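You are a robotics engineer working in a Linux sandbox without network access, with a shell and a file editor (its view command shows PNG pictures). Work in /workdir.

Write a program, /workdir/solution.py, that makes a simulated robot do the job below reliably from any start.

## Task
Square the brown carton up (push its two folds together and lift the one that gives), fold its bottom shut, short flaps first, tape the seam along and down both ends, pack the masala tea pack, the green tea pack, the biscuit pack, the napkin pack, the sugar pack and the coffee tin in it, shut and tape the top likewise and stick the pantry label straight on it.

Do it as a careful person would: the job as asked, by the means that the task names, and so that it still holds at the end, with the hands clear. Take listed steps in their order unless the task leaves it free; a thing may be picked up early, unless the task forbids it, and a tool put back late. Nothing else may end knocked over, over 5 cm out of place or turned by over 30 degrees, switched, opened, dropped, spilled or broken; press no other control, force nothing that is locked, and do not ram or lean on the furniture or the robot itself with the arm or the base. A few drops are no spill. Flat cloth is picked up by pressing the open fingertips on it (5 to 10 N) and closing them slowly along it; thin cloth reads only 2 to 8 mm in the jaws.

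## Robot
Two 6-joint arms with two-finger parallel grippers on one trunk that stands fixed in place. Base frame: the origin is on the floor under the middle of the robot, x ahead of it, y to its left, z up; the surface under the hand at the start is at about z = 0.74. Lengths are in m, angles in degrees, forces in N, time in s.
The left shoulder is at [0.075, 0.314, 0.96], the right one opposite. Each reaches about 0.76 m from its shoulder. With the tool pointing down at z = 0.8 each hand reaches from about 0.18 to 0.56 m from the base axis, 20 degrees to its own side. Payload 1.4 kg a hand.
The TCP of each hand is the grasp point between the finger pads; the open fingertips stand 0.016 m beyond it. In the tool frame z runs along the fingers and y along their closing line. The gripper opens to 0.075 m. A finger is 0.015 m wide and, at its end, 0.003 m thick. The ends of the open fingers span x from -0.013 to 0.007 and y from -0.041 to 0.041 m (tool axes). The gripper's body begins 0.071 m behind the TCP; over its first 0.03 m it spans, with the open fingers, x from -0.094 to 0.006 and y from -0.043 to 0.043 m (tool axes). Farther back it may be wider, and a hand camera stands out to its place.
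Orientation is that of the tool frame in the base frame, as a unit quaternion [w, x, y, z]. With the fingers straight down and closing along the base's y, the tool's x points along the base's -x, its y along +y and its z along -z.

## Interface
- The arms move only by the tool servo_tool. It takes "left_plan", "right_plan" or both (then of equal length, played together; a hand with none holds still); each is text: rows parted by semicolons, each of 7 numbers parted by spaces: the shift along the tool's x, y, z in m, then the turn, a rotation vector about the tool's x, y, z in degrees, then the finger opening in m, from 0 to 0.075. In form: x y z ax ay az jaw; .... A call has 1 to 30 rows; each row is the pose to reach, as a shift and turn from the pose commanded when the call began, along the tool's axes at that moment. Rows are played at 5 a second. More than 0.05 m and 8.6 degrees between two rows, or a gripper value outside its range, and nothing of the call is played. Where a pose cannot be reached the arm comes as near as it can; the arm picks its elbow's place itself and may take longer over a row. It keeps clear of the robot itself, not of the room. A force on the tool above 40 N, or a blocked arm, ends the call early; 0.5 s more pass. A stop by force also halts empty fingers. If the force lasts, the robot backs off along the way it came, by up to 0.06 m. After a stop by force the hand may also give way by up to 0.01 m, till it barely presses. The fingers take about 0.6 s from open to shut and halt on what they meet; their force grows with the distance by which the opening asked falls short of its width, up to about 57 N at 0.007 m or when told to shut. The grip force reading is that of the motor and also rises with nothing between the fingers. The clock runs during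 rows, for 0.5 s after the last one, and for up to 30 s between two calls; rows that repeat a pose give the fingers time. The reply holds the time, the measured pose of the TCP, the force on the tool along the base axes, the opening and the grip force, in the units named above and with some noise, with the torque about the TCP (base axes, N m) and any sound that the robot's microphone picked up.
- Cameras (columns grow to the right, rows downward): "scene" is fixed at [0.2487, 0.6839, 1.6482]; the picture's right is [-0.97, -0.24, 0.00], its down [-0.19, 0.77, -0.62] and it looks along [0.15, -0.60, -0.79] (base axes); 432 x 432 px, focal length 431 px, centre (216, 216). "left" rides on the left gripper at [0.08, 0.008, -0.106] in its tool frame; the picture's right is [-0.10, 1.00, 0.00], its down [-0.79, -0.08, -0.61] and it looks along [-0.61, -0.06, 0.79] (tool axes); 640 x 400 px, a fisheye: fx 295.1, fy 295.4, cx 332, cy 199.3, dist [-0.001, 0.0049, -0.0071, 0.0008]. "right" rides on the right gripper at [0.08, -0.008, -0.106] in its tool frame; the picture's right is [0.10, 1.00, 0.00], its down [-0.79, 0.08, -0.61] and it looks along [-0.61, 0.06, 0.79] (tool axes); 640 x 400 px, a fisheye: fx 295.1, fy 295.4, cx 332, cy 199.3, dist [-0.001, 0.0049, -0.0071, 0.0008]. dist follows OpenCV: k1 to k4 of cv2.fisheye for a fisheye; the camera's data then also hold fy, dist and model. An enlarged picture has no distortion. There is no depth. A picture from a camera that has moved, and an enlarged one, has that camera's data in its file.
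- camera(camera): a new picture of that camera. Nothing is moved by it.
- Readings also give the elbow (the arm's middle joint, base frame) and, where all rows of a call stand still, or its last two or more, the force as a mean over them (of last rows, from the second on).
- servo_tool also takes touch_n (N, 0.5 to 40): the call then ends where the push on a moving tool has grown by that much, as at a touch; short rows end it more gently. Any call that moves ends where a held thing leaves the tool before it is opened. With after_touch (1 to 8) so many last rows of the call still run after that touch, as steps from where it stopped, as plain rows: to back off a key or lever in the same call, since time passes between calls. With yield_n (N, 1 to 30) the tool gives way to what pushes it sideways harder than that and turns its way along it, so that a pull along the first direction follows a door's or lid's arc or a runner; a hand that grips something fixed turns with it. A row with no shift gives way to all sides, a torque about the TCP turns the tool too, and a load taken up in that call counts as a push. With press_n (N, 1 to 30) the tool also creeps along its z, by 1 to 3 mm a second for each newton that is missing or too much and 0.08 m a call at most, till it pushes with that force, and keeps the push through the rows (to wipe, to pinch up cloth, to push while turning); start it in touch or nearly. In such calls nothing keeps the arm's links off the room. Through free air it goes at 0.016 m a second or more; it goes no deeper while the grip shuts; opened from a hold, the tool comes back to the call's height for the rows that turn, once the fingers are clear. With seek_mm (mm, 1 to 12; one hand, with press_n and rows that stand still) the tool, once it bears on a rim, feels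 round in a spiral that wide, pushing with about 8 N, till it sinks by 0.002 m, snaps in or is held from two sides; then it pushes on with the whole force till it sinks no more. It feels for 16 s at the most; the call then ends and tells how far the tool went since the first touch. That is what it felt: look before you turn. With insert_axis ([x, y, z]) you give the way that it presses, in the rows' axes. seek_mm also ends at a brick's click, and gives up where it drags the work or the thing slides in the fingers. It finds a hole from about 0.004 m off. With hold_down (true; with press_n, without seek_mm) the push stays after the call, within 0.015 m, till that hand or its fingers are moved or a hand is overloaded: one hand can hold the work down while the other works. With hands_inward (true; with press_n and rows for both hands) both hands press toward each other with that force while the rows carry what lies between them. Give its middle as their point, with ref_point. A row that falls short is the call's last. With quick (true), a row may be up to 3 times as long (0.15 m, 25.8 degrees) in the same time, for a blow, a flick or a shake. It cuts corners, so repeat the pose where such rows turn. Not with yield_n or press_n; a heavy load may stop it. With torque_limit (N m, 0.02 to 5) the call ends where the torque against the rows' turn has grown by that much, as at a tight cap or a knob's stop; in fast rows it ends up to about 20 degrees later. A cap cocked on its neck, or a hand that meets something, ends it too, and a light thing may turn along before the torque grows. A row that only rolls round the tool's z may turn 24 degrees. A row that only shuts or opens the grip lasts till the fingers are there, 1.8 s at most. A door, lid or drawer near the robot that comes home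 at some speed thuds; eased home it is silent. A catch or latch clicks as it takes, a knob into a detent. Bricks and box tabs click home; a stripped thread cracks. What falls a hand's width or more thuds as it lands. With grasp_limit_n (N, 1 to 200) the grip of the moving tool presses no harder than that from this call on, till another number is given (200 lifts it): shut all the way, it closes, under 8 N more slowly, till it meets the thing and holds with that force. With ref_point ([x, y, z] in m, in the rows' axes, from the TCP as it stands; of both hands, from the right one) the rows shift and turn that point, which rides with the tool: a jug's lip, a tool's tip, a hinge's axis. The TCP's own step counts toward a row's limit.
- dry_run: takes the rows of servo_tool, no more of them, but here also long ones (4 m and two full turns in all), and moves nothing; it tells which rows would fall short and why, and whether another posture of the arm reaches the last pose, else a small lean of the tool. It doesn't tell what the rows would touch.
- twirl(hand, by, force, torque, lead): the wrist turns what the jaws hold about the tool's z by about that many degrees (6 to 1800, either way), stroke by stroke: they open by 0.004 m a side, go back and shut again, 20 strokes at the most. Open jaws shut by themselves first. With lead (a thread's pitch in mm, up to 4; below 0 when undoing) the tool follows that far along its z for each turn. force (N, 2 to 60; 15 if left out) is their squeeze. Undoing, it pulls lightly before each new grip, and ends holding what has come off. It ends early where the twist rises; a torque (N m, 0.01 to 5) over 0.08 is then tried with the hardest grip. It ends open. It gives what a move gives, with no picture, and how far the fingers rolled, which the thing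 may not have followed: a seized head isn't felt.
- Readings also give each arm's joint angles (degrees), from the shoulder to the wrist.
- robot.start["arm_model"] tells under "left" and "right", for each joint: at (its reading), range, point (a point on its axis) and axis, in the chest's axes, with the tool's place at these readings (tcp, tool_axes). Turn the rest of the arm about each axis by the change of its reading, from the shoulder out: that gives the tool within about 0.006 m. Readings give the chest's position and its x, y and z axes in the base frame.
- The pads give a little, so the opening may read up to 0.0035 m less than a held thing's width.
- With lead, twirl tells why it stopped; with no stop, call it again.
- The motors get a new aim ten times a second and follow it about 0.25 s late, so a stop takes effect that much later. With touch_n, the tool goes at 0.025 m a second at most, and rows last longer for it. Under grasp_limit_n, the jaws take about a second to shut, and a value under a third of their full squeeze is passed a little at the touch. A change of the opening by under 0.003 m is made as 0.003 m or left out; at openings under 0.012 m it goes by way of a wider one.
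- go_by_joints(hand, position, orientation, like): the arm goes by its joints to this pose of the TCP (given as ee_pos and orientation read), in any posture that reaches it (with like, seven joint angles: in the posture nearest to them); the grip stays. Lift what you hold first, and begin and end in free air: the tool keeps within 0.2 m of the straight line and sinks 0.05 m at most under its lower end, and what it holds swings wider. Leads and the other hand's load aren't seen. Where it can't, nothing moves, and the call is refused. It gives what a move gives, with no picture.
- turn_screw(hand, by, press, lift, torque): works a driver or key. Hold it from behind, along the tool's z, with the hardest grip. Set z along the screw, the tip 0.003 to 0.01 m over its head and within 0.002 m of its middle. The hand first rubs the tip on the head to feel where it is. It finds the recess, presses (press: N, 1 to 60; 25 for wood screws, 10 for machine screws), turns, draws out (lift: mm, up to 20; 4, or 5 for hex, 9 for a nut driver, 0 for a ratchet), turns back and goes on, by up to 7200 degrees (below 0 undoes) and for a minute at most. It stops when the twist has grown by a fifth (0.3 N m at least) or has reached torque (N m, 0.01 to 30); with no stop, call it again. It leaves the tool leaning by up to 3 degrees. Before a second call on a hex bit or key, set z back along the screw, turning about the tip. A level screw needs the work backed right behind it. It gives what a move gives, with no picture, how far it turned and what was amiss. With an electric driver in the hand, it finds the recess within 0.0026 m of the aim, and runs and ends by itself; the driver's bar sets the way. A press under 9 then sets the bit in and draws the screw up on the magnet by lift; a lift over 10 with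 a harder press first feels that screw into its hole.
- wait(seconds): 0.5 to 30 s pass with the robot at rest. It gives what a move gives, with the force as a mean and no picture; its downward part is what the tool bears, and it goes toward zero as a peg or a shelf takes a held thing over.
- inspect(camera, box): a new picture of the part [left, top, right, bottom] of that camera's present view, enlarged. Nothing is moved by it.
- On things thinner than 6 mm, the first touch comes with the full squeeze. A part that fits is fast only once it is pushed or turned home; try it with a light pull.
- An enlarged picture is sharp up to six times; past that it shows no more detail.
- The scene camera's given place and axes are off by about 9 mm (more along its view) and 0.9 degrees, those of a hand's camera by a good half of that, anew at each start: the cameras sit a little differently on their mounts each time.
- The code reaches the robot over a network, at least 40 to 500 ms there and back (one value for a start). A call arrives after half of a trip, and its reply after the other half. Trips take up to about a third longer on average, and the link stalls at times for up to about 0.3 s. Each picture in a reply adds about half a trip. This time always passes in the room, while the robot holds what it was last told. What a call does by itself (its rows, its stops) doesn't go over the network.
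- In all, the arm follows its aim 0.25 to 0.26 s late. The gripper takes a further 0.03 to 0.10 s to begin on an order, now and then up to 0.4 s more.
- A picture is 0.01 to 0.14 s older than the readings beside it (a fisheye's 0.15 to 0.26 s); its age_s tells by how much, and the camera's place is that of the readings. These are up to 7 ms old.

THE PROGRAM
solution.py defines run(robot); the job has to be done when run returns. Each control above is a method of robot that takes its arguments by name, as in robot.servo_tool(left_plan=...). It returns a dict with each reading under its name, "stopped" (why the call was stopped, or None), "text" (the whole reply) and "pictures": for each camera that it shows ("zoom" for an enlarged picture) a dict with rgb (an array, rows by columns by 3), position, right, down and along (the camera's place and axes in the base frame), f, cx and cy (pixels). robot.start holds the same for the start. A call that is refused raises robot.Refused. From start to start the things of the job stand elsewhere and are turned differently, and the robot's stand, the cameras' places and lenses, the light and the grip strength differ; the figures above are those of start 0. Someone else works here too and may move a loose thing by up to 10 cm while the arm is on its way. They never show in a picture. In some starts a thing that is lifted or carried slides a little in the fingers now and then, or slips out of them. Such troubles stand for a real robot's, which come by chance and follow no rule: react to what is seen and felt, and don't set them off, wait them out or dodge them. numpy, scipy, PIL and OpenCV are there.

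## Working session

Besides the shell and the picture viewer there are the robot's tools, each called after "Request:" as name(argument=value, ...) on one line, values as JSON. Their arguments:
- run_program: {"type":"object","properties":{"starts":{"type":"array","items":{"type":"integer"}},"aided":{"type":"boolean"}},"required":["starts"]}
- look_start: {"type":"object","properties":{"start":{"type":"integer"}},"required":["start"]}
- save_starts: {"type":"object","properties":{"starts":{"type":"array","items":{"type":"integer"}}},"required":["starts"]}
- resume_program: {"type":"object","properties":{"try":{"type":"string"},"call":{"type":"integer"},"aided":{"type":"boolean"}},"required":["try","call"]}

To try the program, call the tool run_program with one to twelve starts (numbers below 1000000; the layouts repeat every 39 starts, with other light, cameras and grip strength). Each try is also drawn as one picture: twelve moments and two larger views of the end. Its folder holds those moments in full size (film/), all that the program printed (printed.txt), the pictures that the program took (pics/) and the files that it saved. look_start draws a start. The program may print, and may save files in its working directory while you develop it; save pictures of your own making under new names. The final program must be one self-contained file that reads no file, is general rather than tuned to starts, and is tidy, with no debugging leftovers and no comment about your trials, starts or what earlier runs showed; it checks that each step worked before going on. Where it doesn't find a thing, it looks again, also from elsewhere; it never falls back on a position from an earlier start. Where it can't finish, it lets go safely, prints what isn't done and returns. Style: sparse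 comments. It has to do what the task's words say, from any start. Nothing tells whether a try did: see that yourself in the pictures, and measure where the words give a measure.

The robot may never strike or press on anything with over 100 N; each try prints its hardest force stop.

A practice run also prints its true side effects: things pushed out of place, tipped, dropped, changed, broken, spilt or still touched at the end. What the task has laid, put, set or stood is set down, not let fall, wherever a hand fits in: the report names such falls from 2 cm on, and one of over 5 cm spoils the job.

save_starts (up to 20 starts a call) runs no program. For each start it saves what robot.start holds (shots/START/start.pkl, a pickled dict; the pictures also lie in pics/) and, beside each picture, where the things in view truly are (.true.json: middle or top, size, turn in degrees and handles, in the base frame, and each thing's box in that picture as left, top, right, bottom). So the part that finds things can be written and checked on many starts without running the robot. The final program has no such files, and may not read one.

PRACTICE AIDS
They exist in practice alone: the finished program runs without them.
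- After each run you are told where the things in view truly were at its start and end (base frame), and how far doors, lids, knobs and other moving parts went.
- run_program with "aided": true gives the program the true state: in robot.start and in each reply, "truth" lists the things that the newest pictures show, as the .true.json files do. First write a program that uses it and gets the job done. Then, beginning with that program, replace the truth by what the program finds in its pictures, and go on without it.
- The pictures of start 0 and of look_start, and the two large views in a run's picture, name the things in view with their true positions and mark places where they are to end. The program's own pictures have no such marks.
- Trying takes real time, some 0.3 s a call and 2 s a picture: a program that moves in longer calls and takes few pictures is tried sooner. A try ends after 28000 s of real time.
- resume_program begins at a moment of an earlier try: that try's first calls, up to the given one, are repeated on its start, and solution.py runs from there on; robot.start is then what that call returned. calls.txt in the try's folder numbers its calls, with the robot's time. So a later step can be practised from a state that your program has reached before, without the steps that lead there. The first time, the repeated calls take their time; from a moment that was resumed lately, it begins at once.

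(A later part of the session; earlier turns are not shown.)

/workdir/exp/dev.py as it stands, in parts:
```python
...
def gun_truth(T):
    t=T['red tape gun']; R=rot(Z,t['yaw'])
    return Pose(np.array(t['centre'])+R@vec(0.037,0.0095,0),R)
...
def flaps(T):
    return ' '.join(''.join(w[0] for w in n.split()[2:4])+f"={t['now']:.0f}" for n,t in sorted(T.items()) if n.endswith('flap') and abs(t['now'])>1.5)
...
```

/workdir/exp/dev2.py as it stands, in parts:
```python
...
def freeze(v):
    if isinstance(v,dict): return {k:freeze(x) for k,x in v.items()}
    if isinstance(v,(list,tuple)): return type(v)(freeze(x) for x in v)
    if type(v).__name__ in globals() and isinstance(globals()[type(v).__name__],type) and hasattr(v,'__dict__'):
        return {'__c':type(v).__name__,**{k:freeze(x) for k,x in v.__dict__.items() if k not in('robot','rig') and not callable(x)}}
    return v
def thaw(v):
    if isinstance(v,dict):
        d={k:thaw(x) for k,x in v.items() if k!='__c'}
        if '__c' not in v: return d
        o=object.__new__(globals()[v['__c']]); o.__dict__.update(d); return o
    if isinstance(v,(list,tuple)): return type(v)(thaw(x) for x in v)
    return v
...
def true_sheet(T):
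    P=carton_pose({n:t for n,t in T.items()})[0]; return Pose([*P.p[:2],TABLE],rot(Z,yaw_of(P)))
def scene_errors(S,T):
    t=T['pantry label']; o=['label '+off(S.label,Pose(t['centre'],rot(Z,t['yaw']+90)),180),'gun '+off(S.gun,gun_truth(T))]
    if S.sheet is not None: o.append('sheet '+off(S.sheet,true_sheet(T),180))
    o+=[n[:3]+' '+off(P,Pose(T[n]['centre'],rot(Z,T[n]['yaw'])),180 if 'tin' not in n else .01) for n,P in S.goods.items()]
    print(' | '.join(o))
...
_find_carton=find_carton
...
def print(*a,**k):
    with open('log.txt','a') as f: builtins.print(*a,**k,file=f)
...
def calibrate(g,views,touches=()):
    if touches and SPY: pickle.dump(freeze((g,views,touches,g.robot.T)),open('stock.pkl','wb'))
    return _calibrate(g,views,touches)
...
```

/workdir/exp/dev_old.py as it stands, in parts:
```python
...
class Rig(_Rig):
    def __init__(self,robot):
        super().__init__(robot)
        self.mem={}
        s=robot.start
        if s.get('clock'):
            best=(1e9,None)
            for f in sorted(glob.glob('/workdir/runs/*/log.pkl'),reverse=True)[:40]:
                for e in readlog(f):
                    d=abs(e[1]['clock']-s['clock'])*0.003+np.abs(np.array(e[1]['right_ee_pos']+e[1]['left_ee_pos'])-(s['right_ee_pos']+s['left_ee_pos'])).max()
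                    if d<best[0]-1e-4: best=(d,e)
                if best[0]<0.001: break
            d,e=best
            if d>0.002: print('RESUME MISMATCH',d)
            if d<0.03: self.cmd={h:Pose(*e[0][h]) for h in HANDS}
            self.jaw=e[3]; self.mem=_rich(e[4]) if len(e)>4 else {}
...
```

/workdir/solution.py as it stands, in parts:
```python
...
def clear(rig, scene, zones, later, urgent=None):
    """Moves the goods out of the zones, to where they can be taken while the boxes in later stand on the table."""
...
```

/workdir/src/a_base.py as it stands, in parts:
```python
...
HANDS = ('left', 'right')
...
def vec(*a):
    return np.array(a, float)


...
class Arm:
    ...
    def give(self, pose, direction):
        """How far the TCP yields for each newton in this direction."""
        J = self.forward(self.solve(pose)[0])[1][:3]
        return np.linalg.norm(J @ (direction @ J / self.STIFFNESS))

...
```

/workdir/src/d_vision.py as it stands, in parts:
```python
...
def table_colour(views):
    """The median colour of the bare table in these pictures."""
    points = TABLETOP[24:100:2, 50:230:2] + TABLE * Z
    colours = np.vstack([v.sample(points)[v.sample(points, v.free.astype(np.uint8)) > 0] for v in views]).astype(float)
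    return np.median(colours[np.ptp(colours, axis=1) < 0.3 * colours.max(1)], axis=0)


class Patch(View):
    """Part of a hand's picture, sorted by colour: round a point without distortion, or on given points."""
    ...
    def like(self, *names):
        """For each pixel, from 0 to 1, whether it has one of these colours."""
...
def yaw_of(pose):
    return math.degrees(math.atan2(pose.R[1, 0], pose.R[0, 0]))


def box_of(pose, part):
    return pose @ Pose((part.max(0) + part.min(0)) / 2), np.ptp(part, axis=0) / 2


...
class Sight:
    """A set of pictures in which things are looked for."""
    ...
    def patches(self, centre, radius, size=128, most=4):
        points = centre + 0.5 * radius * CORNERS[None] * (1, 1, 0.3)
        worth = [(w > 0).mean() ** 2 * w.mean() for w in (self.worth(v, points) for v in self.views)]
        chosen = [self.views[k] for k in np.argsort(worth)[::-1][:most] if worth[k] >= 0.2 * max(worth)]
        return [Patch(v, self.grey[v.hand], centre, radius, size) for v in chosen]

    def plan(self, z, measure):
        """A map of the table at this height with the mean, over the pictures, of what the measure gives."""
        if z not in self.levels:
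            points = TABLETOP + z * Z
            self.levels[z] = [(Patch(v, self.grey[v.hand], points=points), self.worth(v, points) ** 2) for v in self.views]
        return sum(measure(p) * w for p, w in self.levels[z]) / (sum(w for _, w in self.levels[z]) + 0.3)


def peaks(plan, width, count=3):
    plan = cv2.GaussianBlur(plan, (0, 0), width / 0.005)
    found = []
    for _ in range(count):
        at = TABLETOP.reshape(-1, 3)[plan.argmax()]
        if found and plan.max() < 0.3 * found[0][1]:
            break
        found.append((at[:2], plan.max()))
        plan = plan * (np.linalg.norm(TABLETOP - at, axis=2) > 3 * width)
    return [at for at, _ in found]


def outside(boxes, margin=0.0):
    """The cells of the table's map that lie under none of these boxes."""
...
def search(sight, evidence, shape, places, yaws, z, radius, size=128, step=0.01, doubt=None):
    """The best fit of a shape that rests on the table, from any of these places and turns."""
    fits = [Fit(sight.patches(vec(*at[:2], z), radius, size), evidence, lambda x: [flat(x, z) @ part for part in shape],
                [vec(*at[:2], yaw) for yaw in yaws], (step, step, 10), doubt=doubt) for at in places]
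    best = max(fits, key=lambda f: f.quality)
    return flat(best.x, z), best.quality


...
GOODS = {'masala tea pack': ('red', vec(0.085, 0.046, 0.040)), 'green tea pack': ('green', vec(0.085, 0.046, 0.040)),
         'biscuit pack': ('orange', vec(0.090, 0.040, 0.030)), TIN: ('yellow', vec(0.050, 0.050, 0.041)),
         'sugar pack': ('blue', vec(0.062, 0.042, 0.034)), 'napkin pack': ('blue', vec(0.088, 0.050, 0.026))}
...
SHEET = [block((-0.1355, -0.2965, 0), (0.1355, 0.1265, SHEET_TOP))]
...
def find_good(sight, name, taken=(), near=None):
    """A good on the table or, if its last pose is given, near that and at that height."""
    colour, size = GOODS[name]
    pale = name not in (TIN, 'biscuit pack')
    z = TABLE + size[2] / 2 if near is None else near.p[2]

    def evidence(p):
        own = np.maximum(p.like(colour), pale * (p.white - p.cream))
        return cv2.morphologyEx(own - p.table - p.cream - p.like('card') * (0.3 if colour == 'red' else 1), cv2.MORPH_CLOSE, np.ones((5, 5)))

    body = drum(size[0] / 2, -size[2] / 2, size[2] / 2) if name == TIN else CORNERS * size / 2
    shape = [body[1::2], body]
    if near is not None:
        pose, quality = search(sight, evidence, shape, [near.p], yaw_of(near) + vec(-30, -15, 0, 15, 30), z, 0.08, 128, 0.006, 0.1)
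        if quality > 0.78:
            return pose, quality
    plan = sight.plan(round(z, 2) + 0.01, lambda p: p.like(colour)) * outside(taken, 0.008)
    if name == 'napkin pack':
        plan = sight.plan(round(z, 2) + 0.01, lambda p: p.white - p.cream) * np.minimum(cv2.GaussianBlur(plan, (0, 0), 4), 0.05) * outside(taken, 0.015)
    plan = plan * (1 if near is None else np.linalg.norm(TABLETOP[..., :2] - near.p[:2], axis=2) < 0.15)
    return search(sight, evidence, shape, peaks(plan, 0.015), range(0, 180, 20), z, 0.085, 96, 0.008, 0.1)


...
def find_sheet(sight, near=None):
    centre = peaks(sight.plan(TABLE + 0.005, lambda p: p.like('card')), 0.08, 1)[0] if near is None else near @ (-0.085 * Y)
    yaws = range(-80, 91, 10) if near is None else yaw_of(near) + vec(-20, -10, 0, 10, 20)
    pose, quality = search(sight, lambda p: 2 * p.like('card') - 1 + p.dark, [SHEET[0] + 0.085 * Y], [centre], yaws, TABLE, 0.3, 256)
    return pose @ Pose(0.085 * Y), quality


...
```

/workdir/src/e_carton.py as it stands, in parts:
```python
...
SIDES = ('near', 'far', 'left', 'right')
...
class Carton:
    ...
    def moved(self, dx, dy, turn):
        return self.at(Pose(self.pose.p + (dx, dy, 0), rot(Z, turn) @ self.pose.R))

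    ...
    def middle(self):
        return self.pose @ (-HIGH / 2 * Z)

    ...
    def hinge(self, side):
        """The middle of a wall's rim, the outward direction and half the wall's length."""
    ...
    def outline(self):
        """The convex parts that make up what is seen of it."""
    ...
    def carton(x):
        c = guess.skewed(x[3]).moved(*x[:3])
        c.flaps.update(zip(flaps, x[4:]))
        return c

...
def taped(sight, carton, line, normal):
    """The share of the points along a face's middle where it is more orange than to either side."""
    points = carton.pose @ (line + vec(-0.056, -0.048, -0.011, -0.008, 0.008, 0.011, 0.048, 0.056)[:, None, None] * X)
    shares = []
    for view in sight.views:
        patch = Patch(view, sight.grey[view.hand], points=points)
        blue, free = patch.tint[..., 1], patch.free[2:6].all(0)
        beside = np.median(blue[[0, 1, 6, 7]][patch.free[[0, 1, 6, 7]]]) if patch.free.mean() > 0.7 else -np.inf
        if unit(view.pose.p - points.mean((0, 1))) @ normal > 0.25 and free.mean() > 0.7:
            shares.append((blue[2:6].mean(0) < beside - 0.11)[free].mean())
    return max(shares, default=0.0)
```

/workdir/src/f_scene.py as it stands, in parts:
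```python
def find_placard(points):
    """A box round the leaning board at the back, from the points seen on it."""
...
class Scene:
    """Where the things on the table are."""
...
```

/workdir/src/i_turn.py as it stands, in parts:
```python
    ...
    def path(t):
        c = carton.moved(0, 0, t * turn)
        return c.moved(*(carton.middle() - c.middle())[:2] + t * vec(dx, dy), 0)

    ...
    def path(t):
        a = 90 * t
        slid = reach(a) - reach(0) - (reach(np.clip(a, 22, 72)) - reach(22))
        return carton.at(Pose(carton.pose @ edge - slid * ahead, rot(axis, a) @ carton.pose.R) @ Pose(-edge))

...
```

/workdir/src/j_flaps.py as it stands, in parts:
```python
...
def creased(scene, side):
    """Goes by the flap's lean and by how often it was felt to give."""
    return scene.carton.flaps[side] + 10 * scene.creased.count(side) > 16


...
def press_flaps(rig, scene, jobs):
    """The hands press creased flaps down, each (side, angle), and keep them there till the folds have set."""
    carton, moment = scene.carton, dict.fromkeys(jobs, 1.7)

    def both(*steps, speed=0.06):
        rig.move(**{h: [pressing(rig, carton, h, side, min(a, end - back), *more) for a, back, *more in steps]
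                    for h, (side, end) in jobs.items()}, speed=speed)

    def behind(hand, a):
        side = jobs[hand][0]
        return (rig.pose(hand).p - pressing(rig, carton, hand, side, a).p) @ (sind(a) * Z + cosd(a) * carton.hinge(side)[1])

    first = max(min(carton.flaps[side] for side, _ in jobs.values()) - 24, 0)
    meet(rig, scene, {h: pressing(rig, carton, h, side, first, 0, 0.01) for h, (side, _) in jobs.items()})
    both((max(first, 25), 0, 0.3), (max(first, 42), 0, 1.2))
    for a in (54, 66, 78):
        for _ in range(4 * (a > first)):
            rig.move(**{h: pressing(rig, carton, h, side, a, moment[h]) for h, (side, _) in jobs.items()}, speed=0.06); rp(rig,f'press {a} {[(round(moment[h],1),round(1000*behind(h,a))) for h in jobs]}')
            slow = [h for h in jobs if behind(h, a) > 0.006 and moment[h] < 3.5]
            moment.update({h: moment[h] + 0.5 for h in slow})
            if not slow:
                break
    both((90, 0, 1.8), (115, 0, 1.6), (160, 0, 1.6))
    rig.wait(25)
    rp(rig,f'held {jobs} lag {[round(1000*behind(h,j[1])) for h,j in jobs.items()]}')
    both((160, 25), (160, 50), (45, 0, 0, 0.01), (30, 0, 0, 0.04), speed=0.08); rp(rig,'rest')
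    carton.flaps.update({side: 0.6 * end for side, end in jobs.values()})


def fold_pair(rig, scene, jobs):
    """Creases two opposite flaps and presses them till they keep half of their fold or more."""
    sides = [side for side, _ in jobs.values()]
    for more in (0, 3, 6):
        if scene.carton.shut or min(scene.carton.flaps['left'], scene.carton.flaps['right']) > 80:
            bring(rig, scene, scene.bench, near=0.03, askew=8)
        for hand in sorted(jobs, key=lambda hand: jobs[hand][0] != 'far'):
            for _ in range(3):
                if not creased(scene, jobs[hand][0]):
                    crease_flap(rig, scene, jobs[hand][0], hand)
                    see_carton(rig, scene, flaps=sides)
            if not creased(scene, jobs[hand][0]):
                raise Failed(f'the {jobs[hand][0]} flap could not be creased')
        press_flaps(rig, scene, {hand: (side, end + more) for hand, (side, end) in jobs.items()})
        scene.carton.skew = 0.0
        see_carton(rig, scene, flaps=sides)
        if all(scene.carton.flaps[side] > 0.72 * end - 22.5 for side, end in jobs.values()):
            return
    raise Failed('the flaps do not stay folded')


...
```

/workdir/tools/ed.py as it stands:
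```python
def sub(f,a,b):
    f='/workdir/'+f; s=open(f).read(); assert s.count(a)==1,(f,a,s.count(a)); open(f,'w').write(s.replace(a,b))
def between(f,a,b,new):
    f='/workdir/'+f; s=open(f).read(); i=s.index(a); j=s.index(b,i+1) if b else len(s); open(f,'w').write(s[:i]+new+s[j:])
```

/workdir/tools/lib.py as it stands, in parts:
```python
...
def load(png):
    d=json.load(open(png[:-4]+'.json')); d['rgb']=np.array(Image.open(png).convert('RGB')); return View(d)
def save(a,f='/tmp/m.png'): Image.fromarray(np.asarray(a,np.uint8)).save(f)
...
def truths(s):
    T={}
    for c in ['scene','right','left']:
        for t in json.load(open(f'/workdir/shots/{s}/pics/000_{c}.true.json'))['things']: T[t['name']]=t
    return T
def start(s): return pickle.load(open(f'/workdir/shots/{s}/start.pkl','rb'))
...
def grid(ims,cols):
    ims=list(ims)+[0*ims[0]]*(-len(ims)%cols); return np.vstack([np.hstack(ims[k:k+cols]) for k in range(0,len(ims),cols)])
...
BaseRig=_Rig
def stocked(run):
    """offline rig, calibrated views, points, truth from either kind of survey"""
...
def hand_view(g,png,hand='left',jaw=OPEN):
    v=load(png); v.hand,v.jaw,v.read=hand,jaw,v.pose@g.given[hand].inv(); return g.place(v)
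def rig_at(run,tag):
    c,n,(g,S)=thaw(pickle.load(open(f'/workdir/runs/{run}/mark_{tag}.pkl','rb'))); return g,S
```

```bash
cd /workdir && cat exp/dev.py; ls runs/106_start115 | head -50; cat tools/t_find.py
```

```text
# ---- dev
import pickle,os,glob
_Rig=Rig
def truth(r):
    t = r.get('truth') or []
    if isinstance(t, dict): t = t.get('things', t)
    return {x['name']: x for x in t}
def gun_truth(T):
    t=T['red tape gun']; R=rot(Z,t['yaw'])
    return Pose(np.array(t['centre'])+R@vec(0.037,0.0095,0),R)
def gun_full(g,T):
    t=T['red tape gun']; c,h=np.array(t['centre']),np.array(t['handles'][0])
    gy=g.pose('right').R[:,1]
    d=c-h
    gy=gy*np.sign(gy@d) if abs(gy@d)>0.006 else gy
    e=unit(d); n=unit(gy-e*(e@gy)); a=math.atan2(0.0175,0.093)
    gx=e*math.cos(a)-n*math.sin(a); gy=e*math.sin(a)+n*math.cos(a)
    R=np.column_stack([gx,gy,np.cross(gx,gy)])
    return Pose(c+R@vec(0.037,0.0095,0),R)
def start_no(): return int(os.getcwd().split('start')[-1])
def theta(T):
    for n in ('left','right'):
        if f'brown carton {n} wall' in T: return T[f'brown carton {n} wall']['now']
    return 180-T['brown carton back wall']['now']
def wall_frames(th):
    t=0.00175; c,s=math.cos(math.radians(th)),math.sin(math.radians(th))
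    e=vec(0,-c,s); n=vec(0,s,c); a=vec(0,-0.125,t); b=vec(0,0.125,t)
    return dict(front=(vec(0,0,0),Z,None), right=(a+0.085*e-t*n,n,a), left=(b+0.085*e+t*n,-n,b+0.17*e), back=(vec(0,0,t)+0.17*e+t*Z,-Z,a+0.17*e))
def carton_pose(T):
    """(pose of the front wall's centre, theta) from whatever parts are seen"""
    def fit(th):
        W=wall_frames(th); A,B=[],[]
        for n,t in T.items():
            w=n.split()[2:]
            if not n.startswith('brown carton') or w==['inside']: continue
            if not w: A.append(0*Z); B.append(t['centre']); continue
            c,nn,pv=W[w[0]]
            if w[1]=='wall': A+=[c,pv]; B+=[t['centre'],t['pivot']]; continue
            d=X if w[1]=='top' else -X; a=math.radians(t['now']); p=c+0.0505*d
            A+=[p,p+0.0425*(math.cos(a)*d+math.sin(a)*nn)]; B+=[t['pivot'],t['centre']]
        A,B=np.array(A),np.array(B); R=Rotation.align_vectors(B-B.mean(0),A-A.mean(0))[0].as_matrix()
        P=Pose(B.mean(0)-R@A.mean(0),R); return P,np.abs(P@A-B).max()
    try: th=theta(T)
    except KeyError: th=min(np.arange(60,110,1.0),key=lambda a:fit(a)[1])
    return fit(th)[0],th
def carton_mid(T):
    P,th=carton_pose(T); W=wall_frames(th); return Pose(P@((W['left'][0]+W['right'][0])/2),P.R),th
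def flaps(T):
    return ' '.join(''.join(w[0] for w in n.split()[2:4])+f"={t['now']:.0f}" for n,t in sorted(T.items()) if n.endswith('flap') and abs(t['now'])>1.5)
def cstate(T):
    try: M,th=carton_mid(T)
    except Exception as e: return 'unseen'
    return f"M {np.round(M.p,3).tolist()} rv {np.round(np.degrees(rotvec(M.R))).astype(int).tolist()} th {th:.0f} {flaps(T)}"
calls.txt
carton_0264.pkl
carton_0276.pkl
carton_0290.pkl
carton_0304.pkl
carton_0315.pkl
carton_0333.pkl
carton_0351.pkl
carton_0369.pkl
carton_0375.pkl
carton_0393.pkl
carton_0411.pkl
carton_0429.pkl
carton_0435.pkl
carton_0453.pkl
carton_0471.pkl
carton_0489.pkl
film
film.png
log.txt
mark_bshort.pkl
mark_room.pkl
mark_square.pkl
mark_stands.pkl
mark_stock.pkl
marks.txt
pics
printed.txt
solution.py
stock.pkl
trace.txt
exec(open('/workdir/tools/lib.py').read())
import time
runs=sys.argv[1:] or ['077_start1','077_start22','077_start26','077_start9','095_start10','095_start12','095_start18','095_start25','095_start30','095_start4','095_start5','095_start7']
rng=np.random.default_rng(0); one={n:[] for n in GOODS}; many={n:[] for n in GOODS}; absent={n:[] for n in GOODS}
t0=time.time()
for run in runs:
    g,views,pts,T=stocked(run); _,S=rig_at(run,'stock')
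    tr={n:Pose(T[n]['centre'],rot(Z,T[n]['yaw'])) for n in GOODS}
    m=np.median([S.goods[n].p-tr[n].p for n in GOODS],0)*(1,1,0)
    err=lambda n,P,q:(run,1000*np.linalg.norm((P.p-tr[n].p-m)[:2]),0 if n==TIN else abs(wrap(yaw_of(P)-yaw_of(tr[n]),180)),q)
    s=Sight(g,[views[k+j] for j in (0,7) for k in (1,2,4,6)])
    for n in GOODS:
        many[n].append(err(n,*find_good(s,n,S.boxes(n))))
        absent[n].append(find_good(s,n,S.boxes()+[(tr[n],vec(.06,.06,.02))])[1])
        near=sorted([v for v in views if v.sample((tr[n]@(CORNERS*GOODS[n][1]/2))[None],v.free.astype(np.float32)).min()>.5],key=lambda v:np.linalg.norm(v.pose.p-tr[n].p))[:2]
        for v in near:
            if np.linalg.norm(v.pose.p-tr[n].p)<.36:
                guess=Pose(tr[n].p+m+np.r_[rng.normal(size=2)*.006,0],rot(Z,rng.normal()*5)@tr[n].R)
                one[n].append(err(n,*find_good(Sight(g,[v]),n,S.boxes(n,'carton'),guess)))
for tag,D in (('many',many),('one',one)):
    for n,L in D.items():
        a=np.array([l[1:] for l in L]); print(tag,n[:3],len(L),'mm',np.percentile(a[:,0],(50,90,100)).round(),'deg',np.percentile(a[:,1],(50,90,100)).round(),'q',np.percentile(a[:,2],(0,10,50)).round(2),[(l[0][9:],round(l[1]),round(float(l[3]),2)) for l in L if l[1]>12 or l[3]<.5][:6],'absent',np.sort(absent[n])[-2:].round(2) if tag=='many' else '')
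g,S=rig_at('095_start18','upright')
for f,n,P in (('098_start18/pics/638_left.png','biscuit pack',flat((.45,.24,90),.755)),('101_start18/pics/664_left.png','napkin pack',S.goods['napkin pack'])):
    P,q=find_good(Sight(g,[hand_view(g,'runs/'+f)]),n,(),P); print(n,P.p.round(3),round(yaw_of(P)),q)
print(time.time()-t0)
```

```bash
cd /workdir && cat > /tmp/t.py <<'E'
import sys,time; sys.path.insert(0,'/workdir/tools')
from lib import *; import lib
def prof(sight,carton):
    points = carton.pose @ (SEAM + np.arange(-.06,.061,.008)[:, None, None] * X); o=[]
    for view in sight.views:
        p = Patch(view, sight.grey[view.hand], points=points); o.append(np.round(100*np.median(p.tint[...,1],1)).astype(int).tolist())
    return o
for run in ['104_start40','104_start56','104_start45','106_start98']:
    g,S0_=rig_at(run,'strip2'); g,S=rig_at(run,'side')
    st=S0_.carton
    for sc in (S,S0_):
        up,q=lib._find_carton(sc.sight,st.moved(*(sc.carton.middle()-st.middle())[:2],0)); print(run,*prof(sc.sight,up),sep='\n  ')
E
python3 /tmp/t.py; grep -n "taped(" src/*.py
```

```text
104_start40
  [-33, -33, -33, -31, -34, -33, -34, -34, -34, -33, -34, -34, -29, -9, 1, 3]
  [-33, -34, -33, -32, -32, -33, -34, -33, -34, -34, -34, -34, -33, -30, -14, -8]
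104_start40
  [-34, -33, -34, -37, -69, -73, -71, -71, -71, -53, -34, -34, -33, -34, -34, -33]
  [-33, -33, -33, -37, -72, -79, -78, -75, -74, -55, -34, -33, -33, -33, -34, -33]
104_start56
  [-33, -33, -33, -33, -32, -31, -32, -32, -33, -33, -34, -33, -33, -34, -34, -33]
  [-32, -32, -31, -31, -32, -32, -32, -32, -33, -32, -33, -32, -31, -20, -8, -6]
104_start56
  [-35, -35, -34, -35, -68, -74, -75, -74, -73, -63, -35, -34, -33, -34, -34, -33]
  [-35, -35, -35, -37, -75, -82, -82, -79, -79, -60, -36, -33, -34, -34, -34, -33]
104_start45
  [-36, -36, -35, -34, -35, -36, -36, -36, -36, -36, -36, -35, -36, -29, -7, 0]
  [-4, -4, -4, -4, -4, -4, -4, -4, -4, -4, -4, -4, -4, -4, -4, -4]
104_start45
  [-36, -36, -36, -36, -74, -80, -80, -79, -79, -72, -37, -36, -36, -36, -36, -36]
  [-35, -34, -34, -36, -77, -83, -82, -80, -80, -62, -35, -35, -34, -34, -34, -34]
106_start98
  [-33, -33, -33, -32, -31, -32, -32, -33, -33, -34, -34, -33, -33, -33, -19, -2]
  [-33, -33, -34, -33, -32, -32, -33, -33, -33, -34, -34, -34, -34, -33, -34, -34]
106_start98
  [-34, -34, -34, -35, -55, -69, -68, -67, -68, -67, -38, -33, -34, -33, -33, -33]
  [-35, -34, -34, -36, -79, -81, -79, -78, -75, -57, -34, -34, -34, -34, -34, -34]
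src/e_carton.py:92:def taped(sight, carton, line, normal):
src/i_turn.py:187:        upright = find_carton(scene.sight, standing.moved(*(scene.carton.middle() - standing.middle())[:2], 0))[0]; print('tape on top',taped(scene.sight, upright, SEAM, Z))
src/i_turn.py:188:        if taped(scene.sight, upright, SEAM, Z) > 0.7:
src/k_tape.py:259:    out, along = carton.hinge('right')[1], taped(scene.sight, carton, SEAM, Z)
src/k_tape.py:261:    down = taped(Sight(rig, [rig.look('right')]), carton, tail, out); print('taped', along, down)
```

```bash
cd /workdir && python3 - <<'E'
import sys; sys.path.insert(0,'tools')
from ed import *
sub('src/e_carton.py',"np.median(blue[[0, 1, 6, 7]][patch.free[[0, 1, 6, 7]]])","np.percentile(blue[[0, 1, 6, 7]][patch.free[[0, 1, 6, 7]]], 30)")
E
cat > tools/t_flap.py <<'E'
import sys,time; sys.path.insert(0,'/workdir/tools')
from lib import *; import lib
def true_flaps(T,C):
    o={}
    for n,t in T.items():
        if n.endswith('flap'):
            for s in SIDES:
                if np.linalg.norm(C.hinge(s)[0]-t['pivot'])<.05: o[s]=t['now']
    return o
def cases(pat):
    for f in sorted(glob.glob(pat)):
        views,grey,guess,k,r,T=thaw(pickle.load(open(f,'rb')))
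        if k.get('flaps'):
            s=object.__new__(Sight); s.views,s.grey,s.levels=views,grey,{}
            yield f,s,guess,k,r,T
if __name__=='__main__':
    n=0
    for f,s,guess,k,r,T in cases('/workdir/runs/10[2-9]*/carton_*.pkl'):
        tr=true_flaps(T,r[0]); n+=1
        e=[r[0].flaps[x]-tr.get(x,np.nan) for x in k['flaps']]
        if not np.abs(e).max()<9: print(f[14:],k['flaps'],'guess',[round(guess.flaps[x]) for x in SIDES],'got',[round(r[0].flaps[x]) for x in k['flaps']],'true',[round(tr.get(x,-99)) for x in SIDES],round(float(r[1]),2))
    print(n)
E
time python3 tools/t_flap.py
```

```text
104_start40/carton_0287.pkl ['left', 'right'] guess [0, 0, 24, 0] got [58, 5] true [0, 1, 20, 0] 0.9
104_start40/carton_0300.pkl ['left', 'right'] guess [0, 0, 58, 24] got [61, 20] true [0, 1, 20, 19] 0.93
104_start40/carton_0799.pkl ['left', 'right'] guess [0, 0, 24, 0] got [42, 3] true [1, 1, 18, 1] 0.87
104_start40/carton_0812.pkl ['left', 'right'] guess [0, 0, 42, 24] got [45, 24] true [1, 1, 18, 20] 0.87
104_start41/carton_0274.pkl ['left', 'right'] guess [0, 0, 24, 24] got [30, 22] true [0, 0, 20, 21] 0.92
104_start50/carton_0727.pkl ['left', 'right'] guess [0, 0, 24, 0] got [25, 11] true [1, 0, 21, 0] 0.9
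104_start56/carton_0235.pkl ['left', 'right'] guess [0, 0, 24, 0] got [26, 10] true [0, 1, 21, 0] 0.93
104_start56/carton_0788.pkl ['left', 'right'] guess [0, 0, 23, 24] got [25, 10] true [1, 0, 20, 21] 0.87
104_start56/carton_0801.pkl ['left', 'right'] guess [0, 0, 25, 24] got [25, 10] true [1, 0, 20, 23] 0.88
104_start56/carton_0814.pkl ['left', 'right'] guess [0, 0, 25, 24] got [25, 9] true [1, 0, 20, 24] 0.87
104_start56/carton_0833.pkl ['left', 'right'] guess [0, 0, 25, 24] got [25, 12] true [1, 0, 20, 24] 0.87
104_start56/carton_0846.pkl ['left', 'right'] guess [0, 0, 25, 24] got [24, 12] true [1, 0, 20, 24] 0.86
104_start56/carton_0859.pkl ['left', 'right'] guess [0, 0, 24, 24] got [24, 12] true [1, 0, 20, 24] 0.87
104_start56/carton_0878.pkl ['left', 'right'] guess [0, 0, 24, 24] got [24, 15] true [1, 0, 20, 25] 0.86
104_start56/carton_0891.pkl ['left', 'right'] guess [0, 0, 24, 24] got [25, 12] true [1, 0, 20, 25] 0.86
104_start56/carton_0904.pkl ['left', 'right'] guess [0, 0, 25, 24] got [25, 13] true [1, 0, 20, 25] 0.86
104_start60/carton_0317.pkl ['left', 'right'] guess [0, 0, 25, 24] got [30, 20] true [0, 0, 21, 20] 0.91
106_start105/carton_0285.pkl ['left', 'right'] guess [0, 0, 87, 87] got [87, 87] true [-1, -1, 96, 96] 0.91
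106_start106/carton_0222.pkl ['left', 'right'] guess [0, 0, 24, 0] got [25, 10] true [0, 0, 20, 0] 0.94
106_start110/carton_0294.pkl ['left', 'right'] guess [0, 0, 24, 0] got [47, 9] true [0, 1, 20, 0] 0.91
106_start110/carton_0308.pkl ['left', 'right'] guess [0, 0, 47, 24] got [44, 22] true [0, 1, 20, 19] 0.89
106_start112/carton_0776.pkl ['left', 'right'] guess [0, 0, 24, 24] got [25, 4] true [1, 0, 18, 21] 0.9
106_start112/carton_0790.pkl ['left', 'right'] guess [0, 0, 25, 24] got [25, 3] true [1, 0, 18, 23] 0.9
106_start115/carton_0290.pkl ['left', 'right'] guess [0, 0, 24, 0] got [23, 17] true [0, 0, 20, 0] 0.93
106_start115/carton_0304.pkl ['left', 'right'] guess [0, 0, 87, 87] got [87, 87] true [0, 0, 46, 6] 0.8
106_start98/carton_0259.pkl ['left', 'right'] guess [0, 0, 87, 87] got [87, 87] true [-1, -2, 96, 96] 0.93
222
real	0m1.474s
user	0m0.800s
sys	0m0.447s
```

```bash
cd /workdir && for r in runs/10[46]_start*; do awk -v r=$r '/^fold /{side=$2} /^  (left|right|near|far) [0-9.]+ -?[0-9.]+/{last=$1" "$2" "$3} /see_carton/{if(last!=""){n=split($0,a,"]"); print substr(r,6), last, a[n-1] "]" a[n]; last=""}}' $r/log.txt; done | awk '{k=$2; print}' | sed 's/ -\?[0-9.]* skew [^ ]*//' | awk '$4>0.004 || $3>4.0' | head -40; echo; grep -h "held" runs/10[46]_start*/log.txt | sed 's/.*held//; s/\] .*th/] th/' | awk '{$1=$1};1' | sed "s/[{}'(),:]//g" | sort | awk 'NR%3==0' | head -40
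```

```text
104_start40 near 5.2 0.010 [('see_carton', 'scene.sight = look_round(rig, scene) if wider else overview('), ('overview', 'rig.travel(hand, vantage(rig, hand, points, scene.boxes()), '), ('travel', "raise Failed(f'no free way for the {hand} hand')")] Failed('no free way for the right hand')
104_start45 near 4.2 0.002  [20, 17, 87, 85] bt=13 ft=20 lt=86 rt=87 
104_start47 near 4.2 -0.018  [27, 19, 87, 85] bt=16 ft=26 lb=90 lt=85 rt=87 
104_start55 near 5.2 0.018  [8, 13, 87, 85] bt=10 fb=90 ft=9 lb=90 lt=81 rt=90 
106_start115 far 5.2 0.037  [0, 4, 87, 87] lb=46 rb=6 
106_start115 far 5.2 0.039  [-1, 5, 87, 87] lb=46 rb=5 
106_start115 far 5.2 0.037  [2, 4, 87, 87] lb=46 rb=5 
106_start115 far 5.2 0.040  [3, 3, 87, 87] lb=46 rb=5 
106_start115 far 5.2 0.038  [1, 5, 87, 87] lb=46 rb=5 
106_start115 far 5.2 0.042  [1, 4, 87, 87] lb=46 rb=5 
106_start115 far 5.2 0.038  [2, 3, 87, 87] lb=46 rb=5 
106_start115 far 5.2 0.039  [3, 5, 87, 87] lb=46 rb=5 
106_start115 far 5.2 0.040  [4, 6, 87, 87] lb=46 rb=5 

l F[0 -1 0] th 135
l F[0 0 -1] th 135
l F[0 0 -2] th 135
l F[0 0 1] th 135
l F[1 0 -1] th 135
left left 145 right right 122 lag [-1 -8] th 90 fb=90 lb=90 lt=124 rb=90 rt=141
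left left 145 right right 122 lag [0 -10] th 89 fb=90 lb=90 lt=126 rb=90 rt=141
left left 145 right right 122 lag [1 -5] th 90 bb=90 fb=90 lb=90 lt=120 rt=141
left left 145 right right 145 lag [-32 -25] th 87 lb=46 rb=6
left left 145 right right 145 lag [-6 -8] th 90 lb=148 rb=149
left left 145 right right 145 lag [-7 -6] th 88 lb=148 rb=147
left left 145 right right 145 lag [-8 -6] th 88 lb=150 rb=148
left left 145 right right 145 lag [-9 -6] th 88 lb=150 rb=148
left near 94 right far 94 lag [1 2] th 91 bt=90 ft=90 lt=90 rt=90
left near 94 right far 94 lag [2 2] th 90 bt=90 ft=90 lb=90 lt=90 rt=90
left near 94 right far 94 lag [2 3] th 90 bb=90 bt=89 fb=90 ft=90 lb=90 lt=90 rt=90
left near 94 right far 94 lag [3 3] th 90 bb=90 fb=90 lb=91 rb=90
left near 94 right far 94 lag [3 3] th 92 bb=90 fb=90 lb=90 rb=90
left near 94 right far 94 lag [3 3] th 92 bb=90 fb=90 lb=91 rb=91
left near 94 right far 94 lag [3 3] th 92 bb=90 fb=90 lb=92 rb=90
left near 94 right far 94 lag [4 4] th 92 bb=90 fb=90 lb=91 rb=90
thing left the tool; the commanded pose is now the measured one [[13 24 114 41 78 7]]
thing left the tool; the commanded pose is now the measured one [[25 -9 130 41 114 59]]awk: fatal: cannot open file `runs/104_start39/log.txt' for reading: No such file or directory
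awk: fatal: cannot open file `runs/104_start48/log.txt' for reading: No such file or directory
awk: fatal: cannot open file `runs/104_start51/log.txt' for reading: No such file or directory
awk: fatal: cannot open file `runs/104_start52/log.txt' for reading: No such file or directory
```

```bash
cd /workdir && sed -n '/stands call/,/bshort call/p' runs/106_start115/log.txt | cut -c1-190
```

```text
[stands call 277 t=556 real 374]
fold left -6 [0.3399, 0.1097, 0.926] x[-0.02, 1.0, 0.09] z[0.33, 0.09, -0.94] 43
stop 2 [0.3589, -0.1596, 0.9179] x[-0.1, 0.82, 0.56] z[0.32, 0.56, -0.77]
  left 2.2 -0.004 l F[-1, 5, 2] w0.0 r F[-1, -1, -1] w0.0 M [0.344, -0.015, 0.876] rv [-4, 90, 3] th 89 lb=44 
t583 c290 see_carton q0.93 at [0.352, -0.017, 0.876] yaw 4.0 err [5, -3, 0] 0.6 skew 1.1/-0.0 [0, 0, 23, 17] lb=20 
  press 54 [(1.7, 1), (1.7, 2)] l F[-2, 4, 2] w0.0 r F[2, -6, 3] w0.0 M [0.344, 0.016, 0.875] rv [-4, 90, 4] th 89 lb=64 rb=15 
  press 66 [(1.7, -1), (1.7, 0)] l F[-2, 4, 2] w0.0 r F[1, -5, 5] w0.0 M [0.344, 0.023, 0.875] rv [-3, 90, 3] th 88 lb=76 rb=15 
  press 78 [(1.7, -4), (1.7, -3)] l F[1, 2, 5] w0.0 r F[0, -4, 4] w0.0 M [0.344, 0.028, 0.875] rv [-3, 90, 3] th 88 lb=86 rb=17 
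  held {'left': ('left', 145), 'right': ('right', 145)} lag [-32, -25] l F[0, 0, 0] w0.0 r F[0, 1, 0] w0.0 M [0.345, 0.074, 0.876] rv [-3, 90, 2] th 87 lb=46 rb=6 
  rest l F[0, -1, -1] w0.0 r F[-2, 1, -4] w0.0 M [0.346, 0.077, 0.875] rv [-3, 90, 3] th 86 lb=46 rb=6 
t639 c304 see_carton q0.80 at [0.355, 0.075, 0.876] yaw 2.3 err [9, -2, 0] -1.1 skew 0.0/-3.5 [0, 0, 87, 87] lb=46 rb=6 
[bshort call 305 t=641 real 423]
```

```bash
cd /workdir && python3 - <<'E'
import sys; sys.path.insert(0,'tools')
from ed import *
f='src/j_flaps.py'
sub(f,'''    """Goes by the flap's lean and by how often it was felt to give."""
    return scene.carton.flaps[side] + 10 * scene.creased.count(side) > 16
''','''    """Goes by how often the flap was felt to give, and by its lean if it is a long one; the short ones hardly show in the outline."""
    return scene.carton.flaps[side] + 10 * scene.creased.count(side) > 16 if side in SIDES[:2] else side in scene.creased
''')
sub(f,'''    """The hands press creased flaps down, each (side, angle), and keep them there till the folds have set."""''',
'''    """The hands press creased flaps down, each (side, angle), and keep them there till the folds have set. True if both pushed back."""''')
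sub(f,'''    both((160, 25), (160, 50)''','''    held = all(behind(h, end) > -0.019 for h, (_, end) in jobs.items())
    both((160, 25), (160, 50)''')
sub(f,'''    carton.flaps.update({side: 0.6 * end for side, end in jobs.values()})
''','''    carton.flaps.update({side: 0.6 * end * held for side, end in jobs.values()})
    scene.creased = [side for side in scene.creased if held or side not in dict(jobs.values())]
    return held
''')
sub(f,'''    sides = [side for side, _ in jobs.values()]
''','''    sides = [side for side, _ in jobs.values() if side in SIDES[:2]]
''')
sub(f,'''        press_flaps(rig, scene, {hand: (side, end + more) for hand, (side, end) in jobs.items()})''','''        held = press_flaps(rig, scene, {hand: (side, end + more) for hand, (side, end) in jobs.items()})''')
sub(f,'''        if all(scene.carton.flaps[side] > 0.72 * end - 22.5 for side, end in jobs.values()):''','''        if held and all(scene.carton.flaps[side] > 45 for side in sides):''')
E
grep -h "held {" runs/10[46]_start*/log.txt | sed 's/.*lag \(\[[^]]*\]\).*/\1/' | tr -d '[],' | tr ' ' '\n' | sort -n | uniq -c | head -8; ls runs/106_start92 runs/106_start92/pics | head -60 | tr '\n' ' '; cat runs/106_start92/log.txt
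```

```text
      1 -32
      1 -25
      2 -10
      4 -9
      8 -8
      6 -7
     11 -6
      5 -5
runs/106_start92: calls.txt film film.png log.txt pics printed.txt solution.py trace.txt  runs/106_start92/pics: 000_left.json 000_left.png 000_right.json 000_right.png 000_scene.json 000_scene.png 005_left.json 005_left.png 008_left.json 008_left.png 010_left.json 010_left.png 013_left.json 013_left.png 015_left.json 015_left.png 018_left.json 018_left.png 020_left.json 020_left.png 023_right.json 023_right.png 025_right.json 025_right.png 027_right.json 027_right.png 030_right.json 030_right.png 032_right.json 032_right.png 035_right.json 035_right.png 037_right.json 037_right.png 042_left.json 042_left.png 045_left.json 045_left.png 047_left.json 047_left.png 050_left.json 050_left.png 052_left.json 052_left.png 055_left.json 055_left.png 057_left.json 057_left.png 060_right.json [('take_stock', 'touches, more = feel_table(rig, Scene(rig, views, points))'), ('__init__', 'self.goods[name] = self.sure(name, find_good(sight, name, se'), ('sure', "raise Failed(f'the {name} was not found')")] Failed('the napkin pack was not found')
```

```bash
cd /workdir && cat > /tmp/t.py <<'E'
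import sys,time; sys.path.insert(0,'/workdir/tools')
from lib import *; import lib
g,_=rig_at('106_start98','stock')
class Rb: start=start(14)
g=BaseRig(Rb)
fs=sorted(glob.glob('runs/106_start92/pics/*.png'))[3:17]
views=[hand_view(g,f,f.split('_')[-1][:-4]) for f in fs]
pts=calibrate(g,views); g.grey={h:table_colour([v for v in views if v.hand==h]) for h in HANDS}; g.lens={v.hand:v for v in views}
T=truths(14)
pickle.dump(freeze((g,views,pts,T)),open('runs/106_start92/stocked.pkl','wb'))
s=Sight(g,views); taken=find_placard(pts)
P,q=find_sheet(s); taken.append(box_of(P,SHEET[0]))
for n in GOODS:
    P,q=find_good(s,n,taken); print(n,P.p,round(yaw_of(P)),q,T.get(n,{}).get('centre')); taken.append((P,GOODS[n][1]/2))
ims=[]
for p in s.patches(vec(*T['napkin pack']['centre']),.085,160):
    e=np.maximum(p.like('blue'),p.white-p.cream)-p.table-p.cream-p.like('card')
    ims+=[p.rgb,np.dstack([(e*p.free+1)*127]*3),np.dstack([p.white*255,p.cream*255,p.like('blue')*255])]
save(grid(ims,6))
E
python3 /tmp/t.py
```

```text
masala tea pack [0.414 0.094 0.76 ] 50 0.9747288 [0.431, 0.099, 0.76]
green tea pack [0.238 0.256 0.76 ] 31 0.9233924 [0.251, 0.258, 0.76]
biscuit pack [0.336 0.211 0.755] 84 0.93369377 [0.354, 0.212, 0.755]
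coffee tin [0.443 0.268 0.76 ] -3 0.9159522 [0.458, 0.271, 0.76]
sugar pack [0.585 0.122 0.757] 111 0.94492817 [0.61, 0.129, 0.757]
napkin pack [ 0.231 -0.604  0.753] 35 0.11613366 [0.561, 0.27, 0.753]
```

View /tmp/m.png

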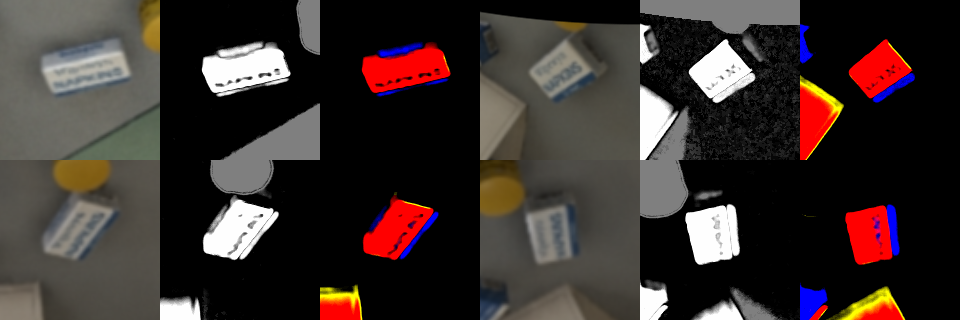

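```bash
cd /workdir && cat > /tmp/t.py <<'E'
import sys,time; sys.path.insert(0,'/workdir/tools')
from lib import *; import lib
g,views,pts,T=stocked('106_start92')
s=Sight(g,views); taken=find_placard(pts); print(taken[0][0])
P,q=find_sheet(s); taken.append(box_of(P,SHEET[0]))
for n in list(GOODS)[:5]:
    P,q=find_good(s,n,taken); taken.append((P,GOODS[n][1]/2))
b=s.plan(.76,lambda p:p.like('blue'))*outside(taken,.008); w=s.plan(.76,lambda p:p.white-p.cream)
pl=w*np.minimum(cv2.GaussianBlur(b,(0,0),4),.05)*outside(taken,.015)
print(peaks(pl,.015,6))
im=[np.dstack([np.clip(a,0,1)*255]*2+[~outside(taken)*120])[::-1,::-1] for a in (b*3,w,pl*20)]
save(np.hstack(im))
E
python3 /tmp/t.py
```

```text
[0.7871, 0.0117, 0.8431] x[0.86, -0.0, -0.51] z[0.51, 0.0, 0.86]
[array([ 0.225, -0.595]), array([ 0.22, -0.55]), array([ 0.235, -0.64 ]), array([ 0.21 , -0.505]), array([ 0.25 , -0.685]), array([ 0.255, -0.52 ])]
```

View /tmp/m.png

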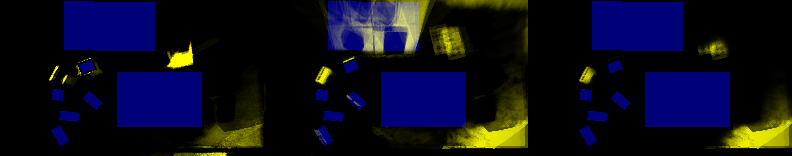

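```bash
cd /workdir && python3 - <<'E'
import sys; sys.path.insert(0,'tools')
from ed import *
f='src/d_vision.py'
sub(f,'''    plan = cv2.GaussianBlur(plan, (0, 0), width / 0.005)
    found = []
''','''    """The places of the strongest blobs of about this size."""
    plan = cv2.GaussianBlur(plan, (0, 0), width / 0.005) - 0.8 * cv2.GaussianBlur(plan, (0, 0), 2.5 * width / 0.005)
    found = []
''')
sub(f,'''    return search(sight, evidence, shape, peaks(plan, 0.015), range(0, 180, 20), z, 0.085, 96, 0.008, 0.1)
''','''    found = search(sight, evidence, shape, peaks(plan, 0.015), range(0, 180, 20), z, 0.085, 96, 0.008, 0.1)
    return found if found[1] > 0.6 else search(sight, evidence, shape, peaks(plan, 0.015, 9, 0.1), range(0, 180, 20), z, 0.085, 96, 0.008, 0.1)
''')
sub(f,'def peaks(plan, width, count=3):','def peaks(plan, width, count=3, least=0.3):')
sub(f,'plan.max() < 0.3 * found','plan.max() < least * found')
E
cat > tools/t_stock.py <<'E'
import sys,time; sys.path.insert(0,'/workdir/tools')
from lib import *; import lib
runs=sorted({f.split('/')[-2] for p in ('stocked.pkl','stock.pkl') for f in glob.glob('/workdir/runs/*/'+p)})
runs=[r for r in runs if len(sys.argv)<2 or r>=sys.argv[1]]
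Q=[]
def sure(name,found): Q.append(round(float(found[1]),2)); return found[0]
Scene.sure=staticmethod(sure)
for run in runs:
    g,views,pts,T=stocked(run); Q.clear(); S=Scene(g,views,pts)
    e=[1000*np.linalg.norm((S.goods[n].p-T[n]['centre'])[:2]) for n in GOODS if n in T]
    o=[1000*np.linalg.norm((a.p-b)[:2]) for a,b in ((S.sheet,true_sheet(T).p),(S.gun,gun_truth(T).p),(S.label,T['pantry label']['centre']))]
    print(run,min(Q),Q.index(min(Q)),round(max(e)),np.round(o),flush=True)
E
time python3 tools/t_stock.py
```

```text
074_start0 0.76 2 13 [ 6.  9. 15.]
074_start1 0.79 8 22 [ 9. 10. 31.]
074_start2 0.65 2 22 [10. 10. 19.]
074_start3 0.84 8 13 [ 5.  4. 18.]
075_start22 0.87 8 15 [ 8. 16. 17.]
075_start9 0.83 1 73 [15. 24. 19.]
076_start1 0.86 8 86 [ 8.  6. 19.]
076_start22 0.88 8 15 [ 9. 15. 14.]
076_start26 0.78 2 12 [14. 21. 14.]
076_start9 0.81 1 18 [18. 24. 20.]
077_start1 0.87 1 16 [ 7.  7. 18.]
077_start22 0.87 8 15 [ 8. 13. 15.]
077_start26 0.86 1 12 [15. 20. 14.]
077_start9 0.84 1 18 [18. 25. 21.]
094_start10 0.87 1 49 [ 4.  8. 10.]
094_start12 0.82 2 13 [ 8. 14. 15.]
094_start18 0.88 8 12 [ 9. 15. 11.]
094_start4 0.89 8 5 [8. 7. 8.]
094_start5 0.86 8 6 [2. 8. 4.]
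094_start7 0.88 8 9 [4. 1. 9.]
095_start10 0.87 8 7 [7. 8. 9.]
095_start12 0.8 2 12 [11. 12. 14.]
095_start18 0.82 2 9 [ 9. 13. 10.]
095_start25 0.85 8 533 [2. 7. 8.]
095_start30 0.82 2 13 [13. 19. 12.]
095_start4 0.88 8 6 [9. 9. 5.]
095_start5 0.84 8 6 [5. 6. 4.]
095_start7 0.87 8 9 [ 8.  4. 10.]
104_start39 0.77 3 64 [ 7. 10.  7.]
104_start40 0.85 8 15 [ 8.  9. 17.]
104_start41 0.88 1 6 [8. 2. 2.]
104_start45 0.83 2 23 [11. 12. 19.]
104_start47 0.89 1 8 [1. 6. 8.]
104_start48 0.83 1 19 [21. 27. 20.]
104_start50 0.87 1 4 [6. 9. 1.]
104_start52 0.69 5 78 [7. 8. 7.]
104_start55 0.87 1 60 [ 9. 11. 14.]
104_start56 0.88 4 12 [4. 4. 7.]
104_start60 0.78 2 19 [10. 13. 13.]
106_start105 0.87 8 11 [11.  5. 10.]
106_start106 0.74 2 8 [3. 2. 4.]
106_start110 0.83 1 17 [ 9. 13. 18.]
106_start112 0.85 8 12 [ 7. 12. 16.]
106_start115 0.88 1 12 [ 9.  7. 15.]Traceback (most recent call last):
  File "/workdir/tools/t_stock.py", line 11, in <module>
    o=[1000*np.linalg.norm((a.p-b)[:2]) for a,b in ((S.sheet,true_sheet(T).p),(S.gun,gun_truth(T).p),(S.label,T['pantry label']['centre']))]
                                                                                     ~~~~~~~~~^^^
  File "lib", line 2603, in gun_truth
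KeyError: 'red tape gun'

real	4m3.808s
user	5m14.891s
sys	0m4.060s
```

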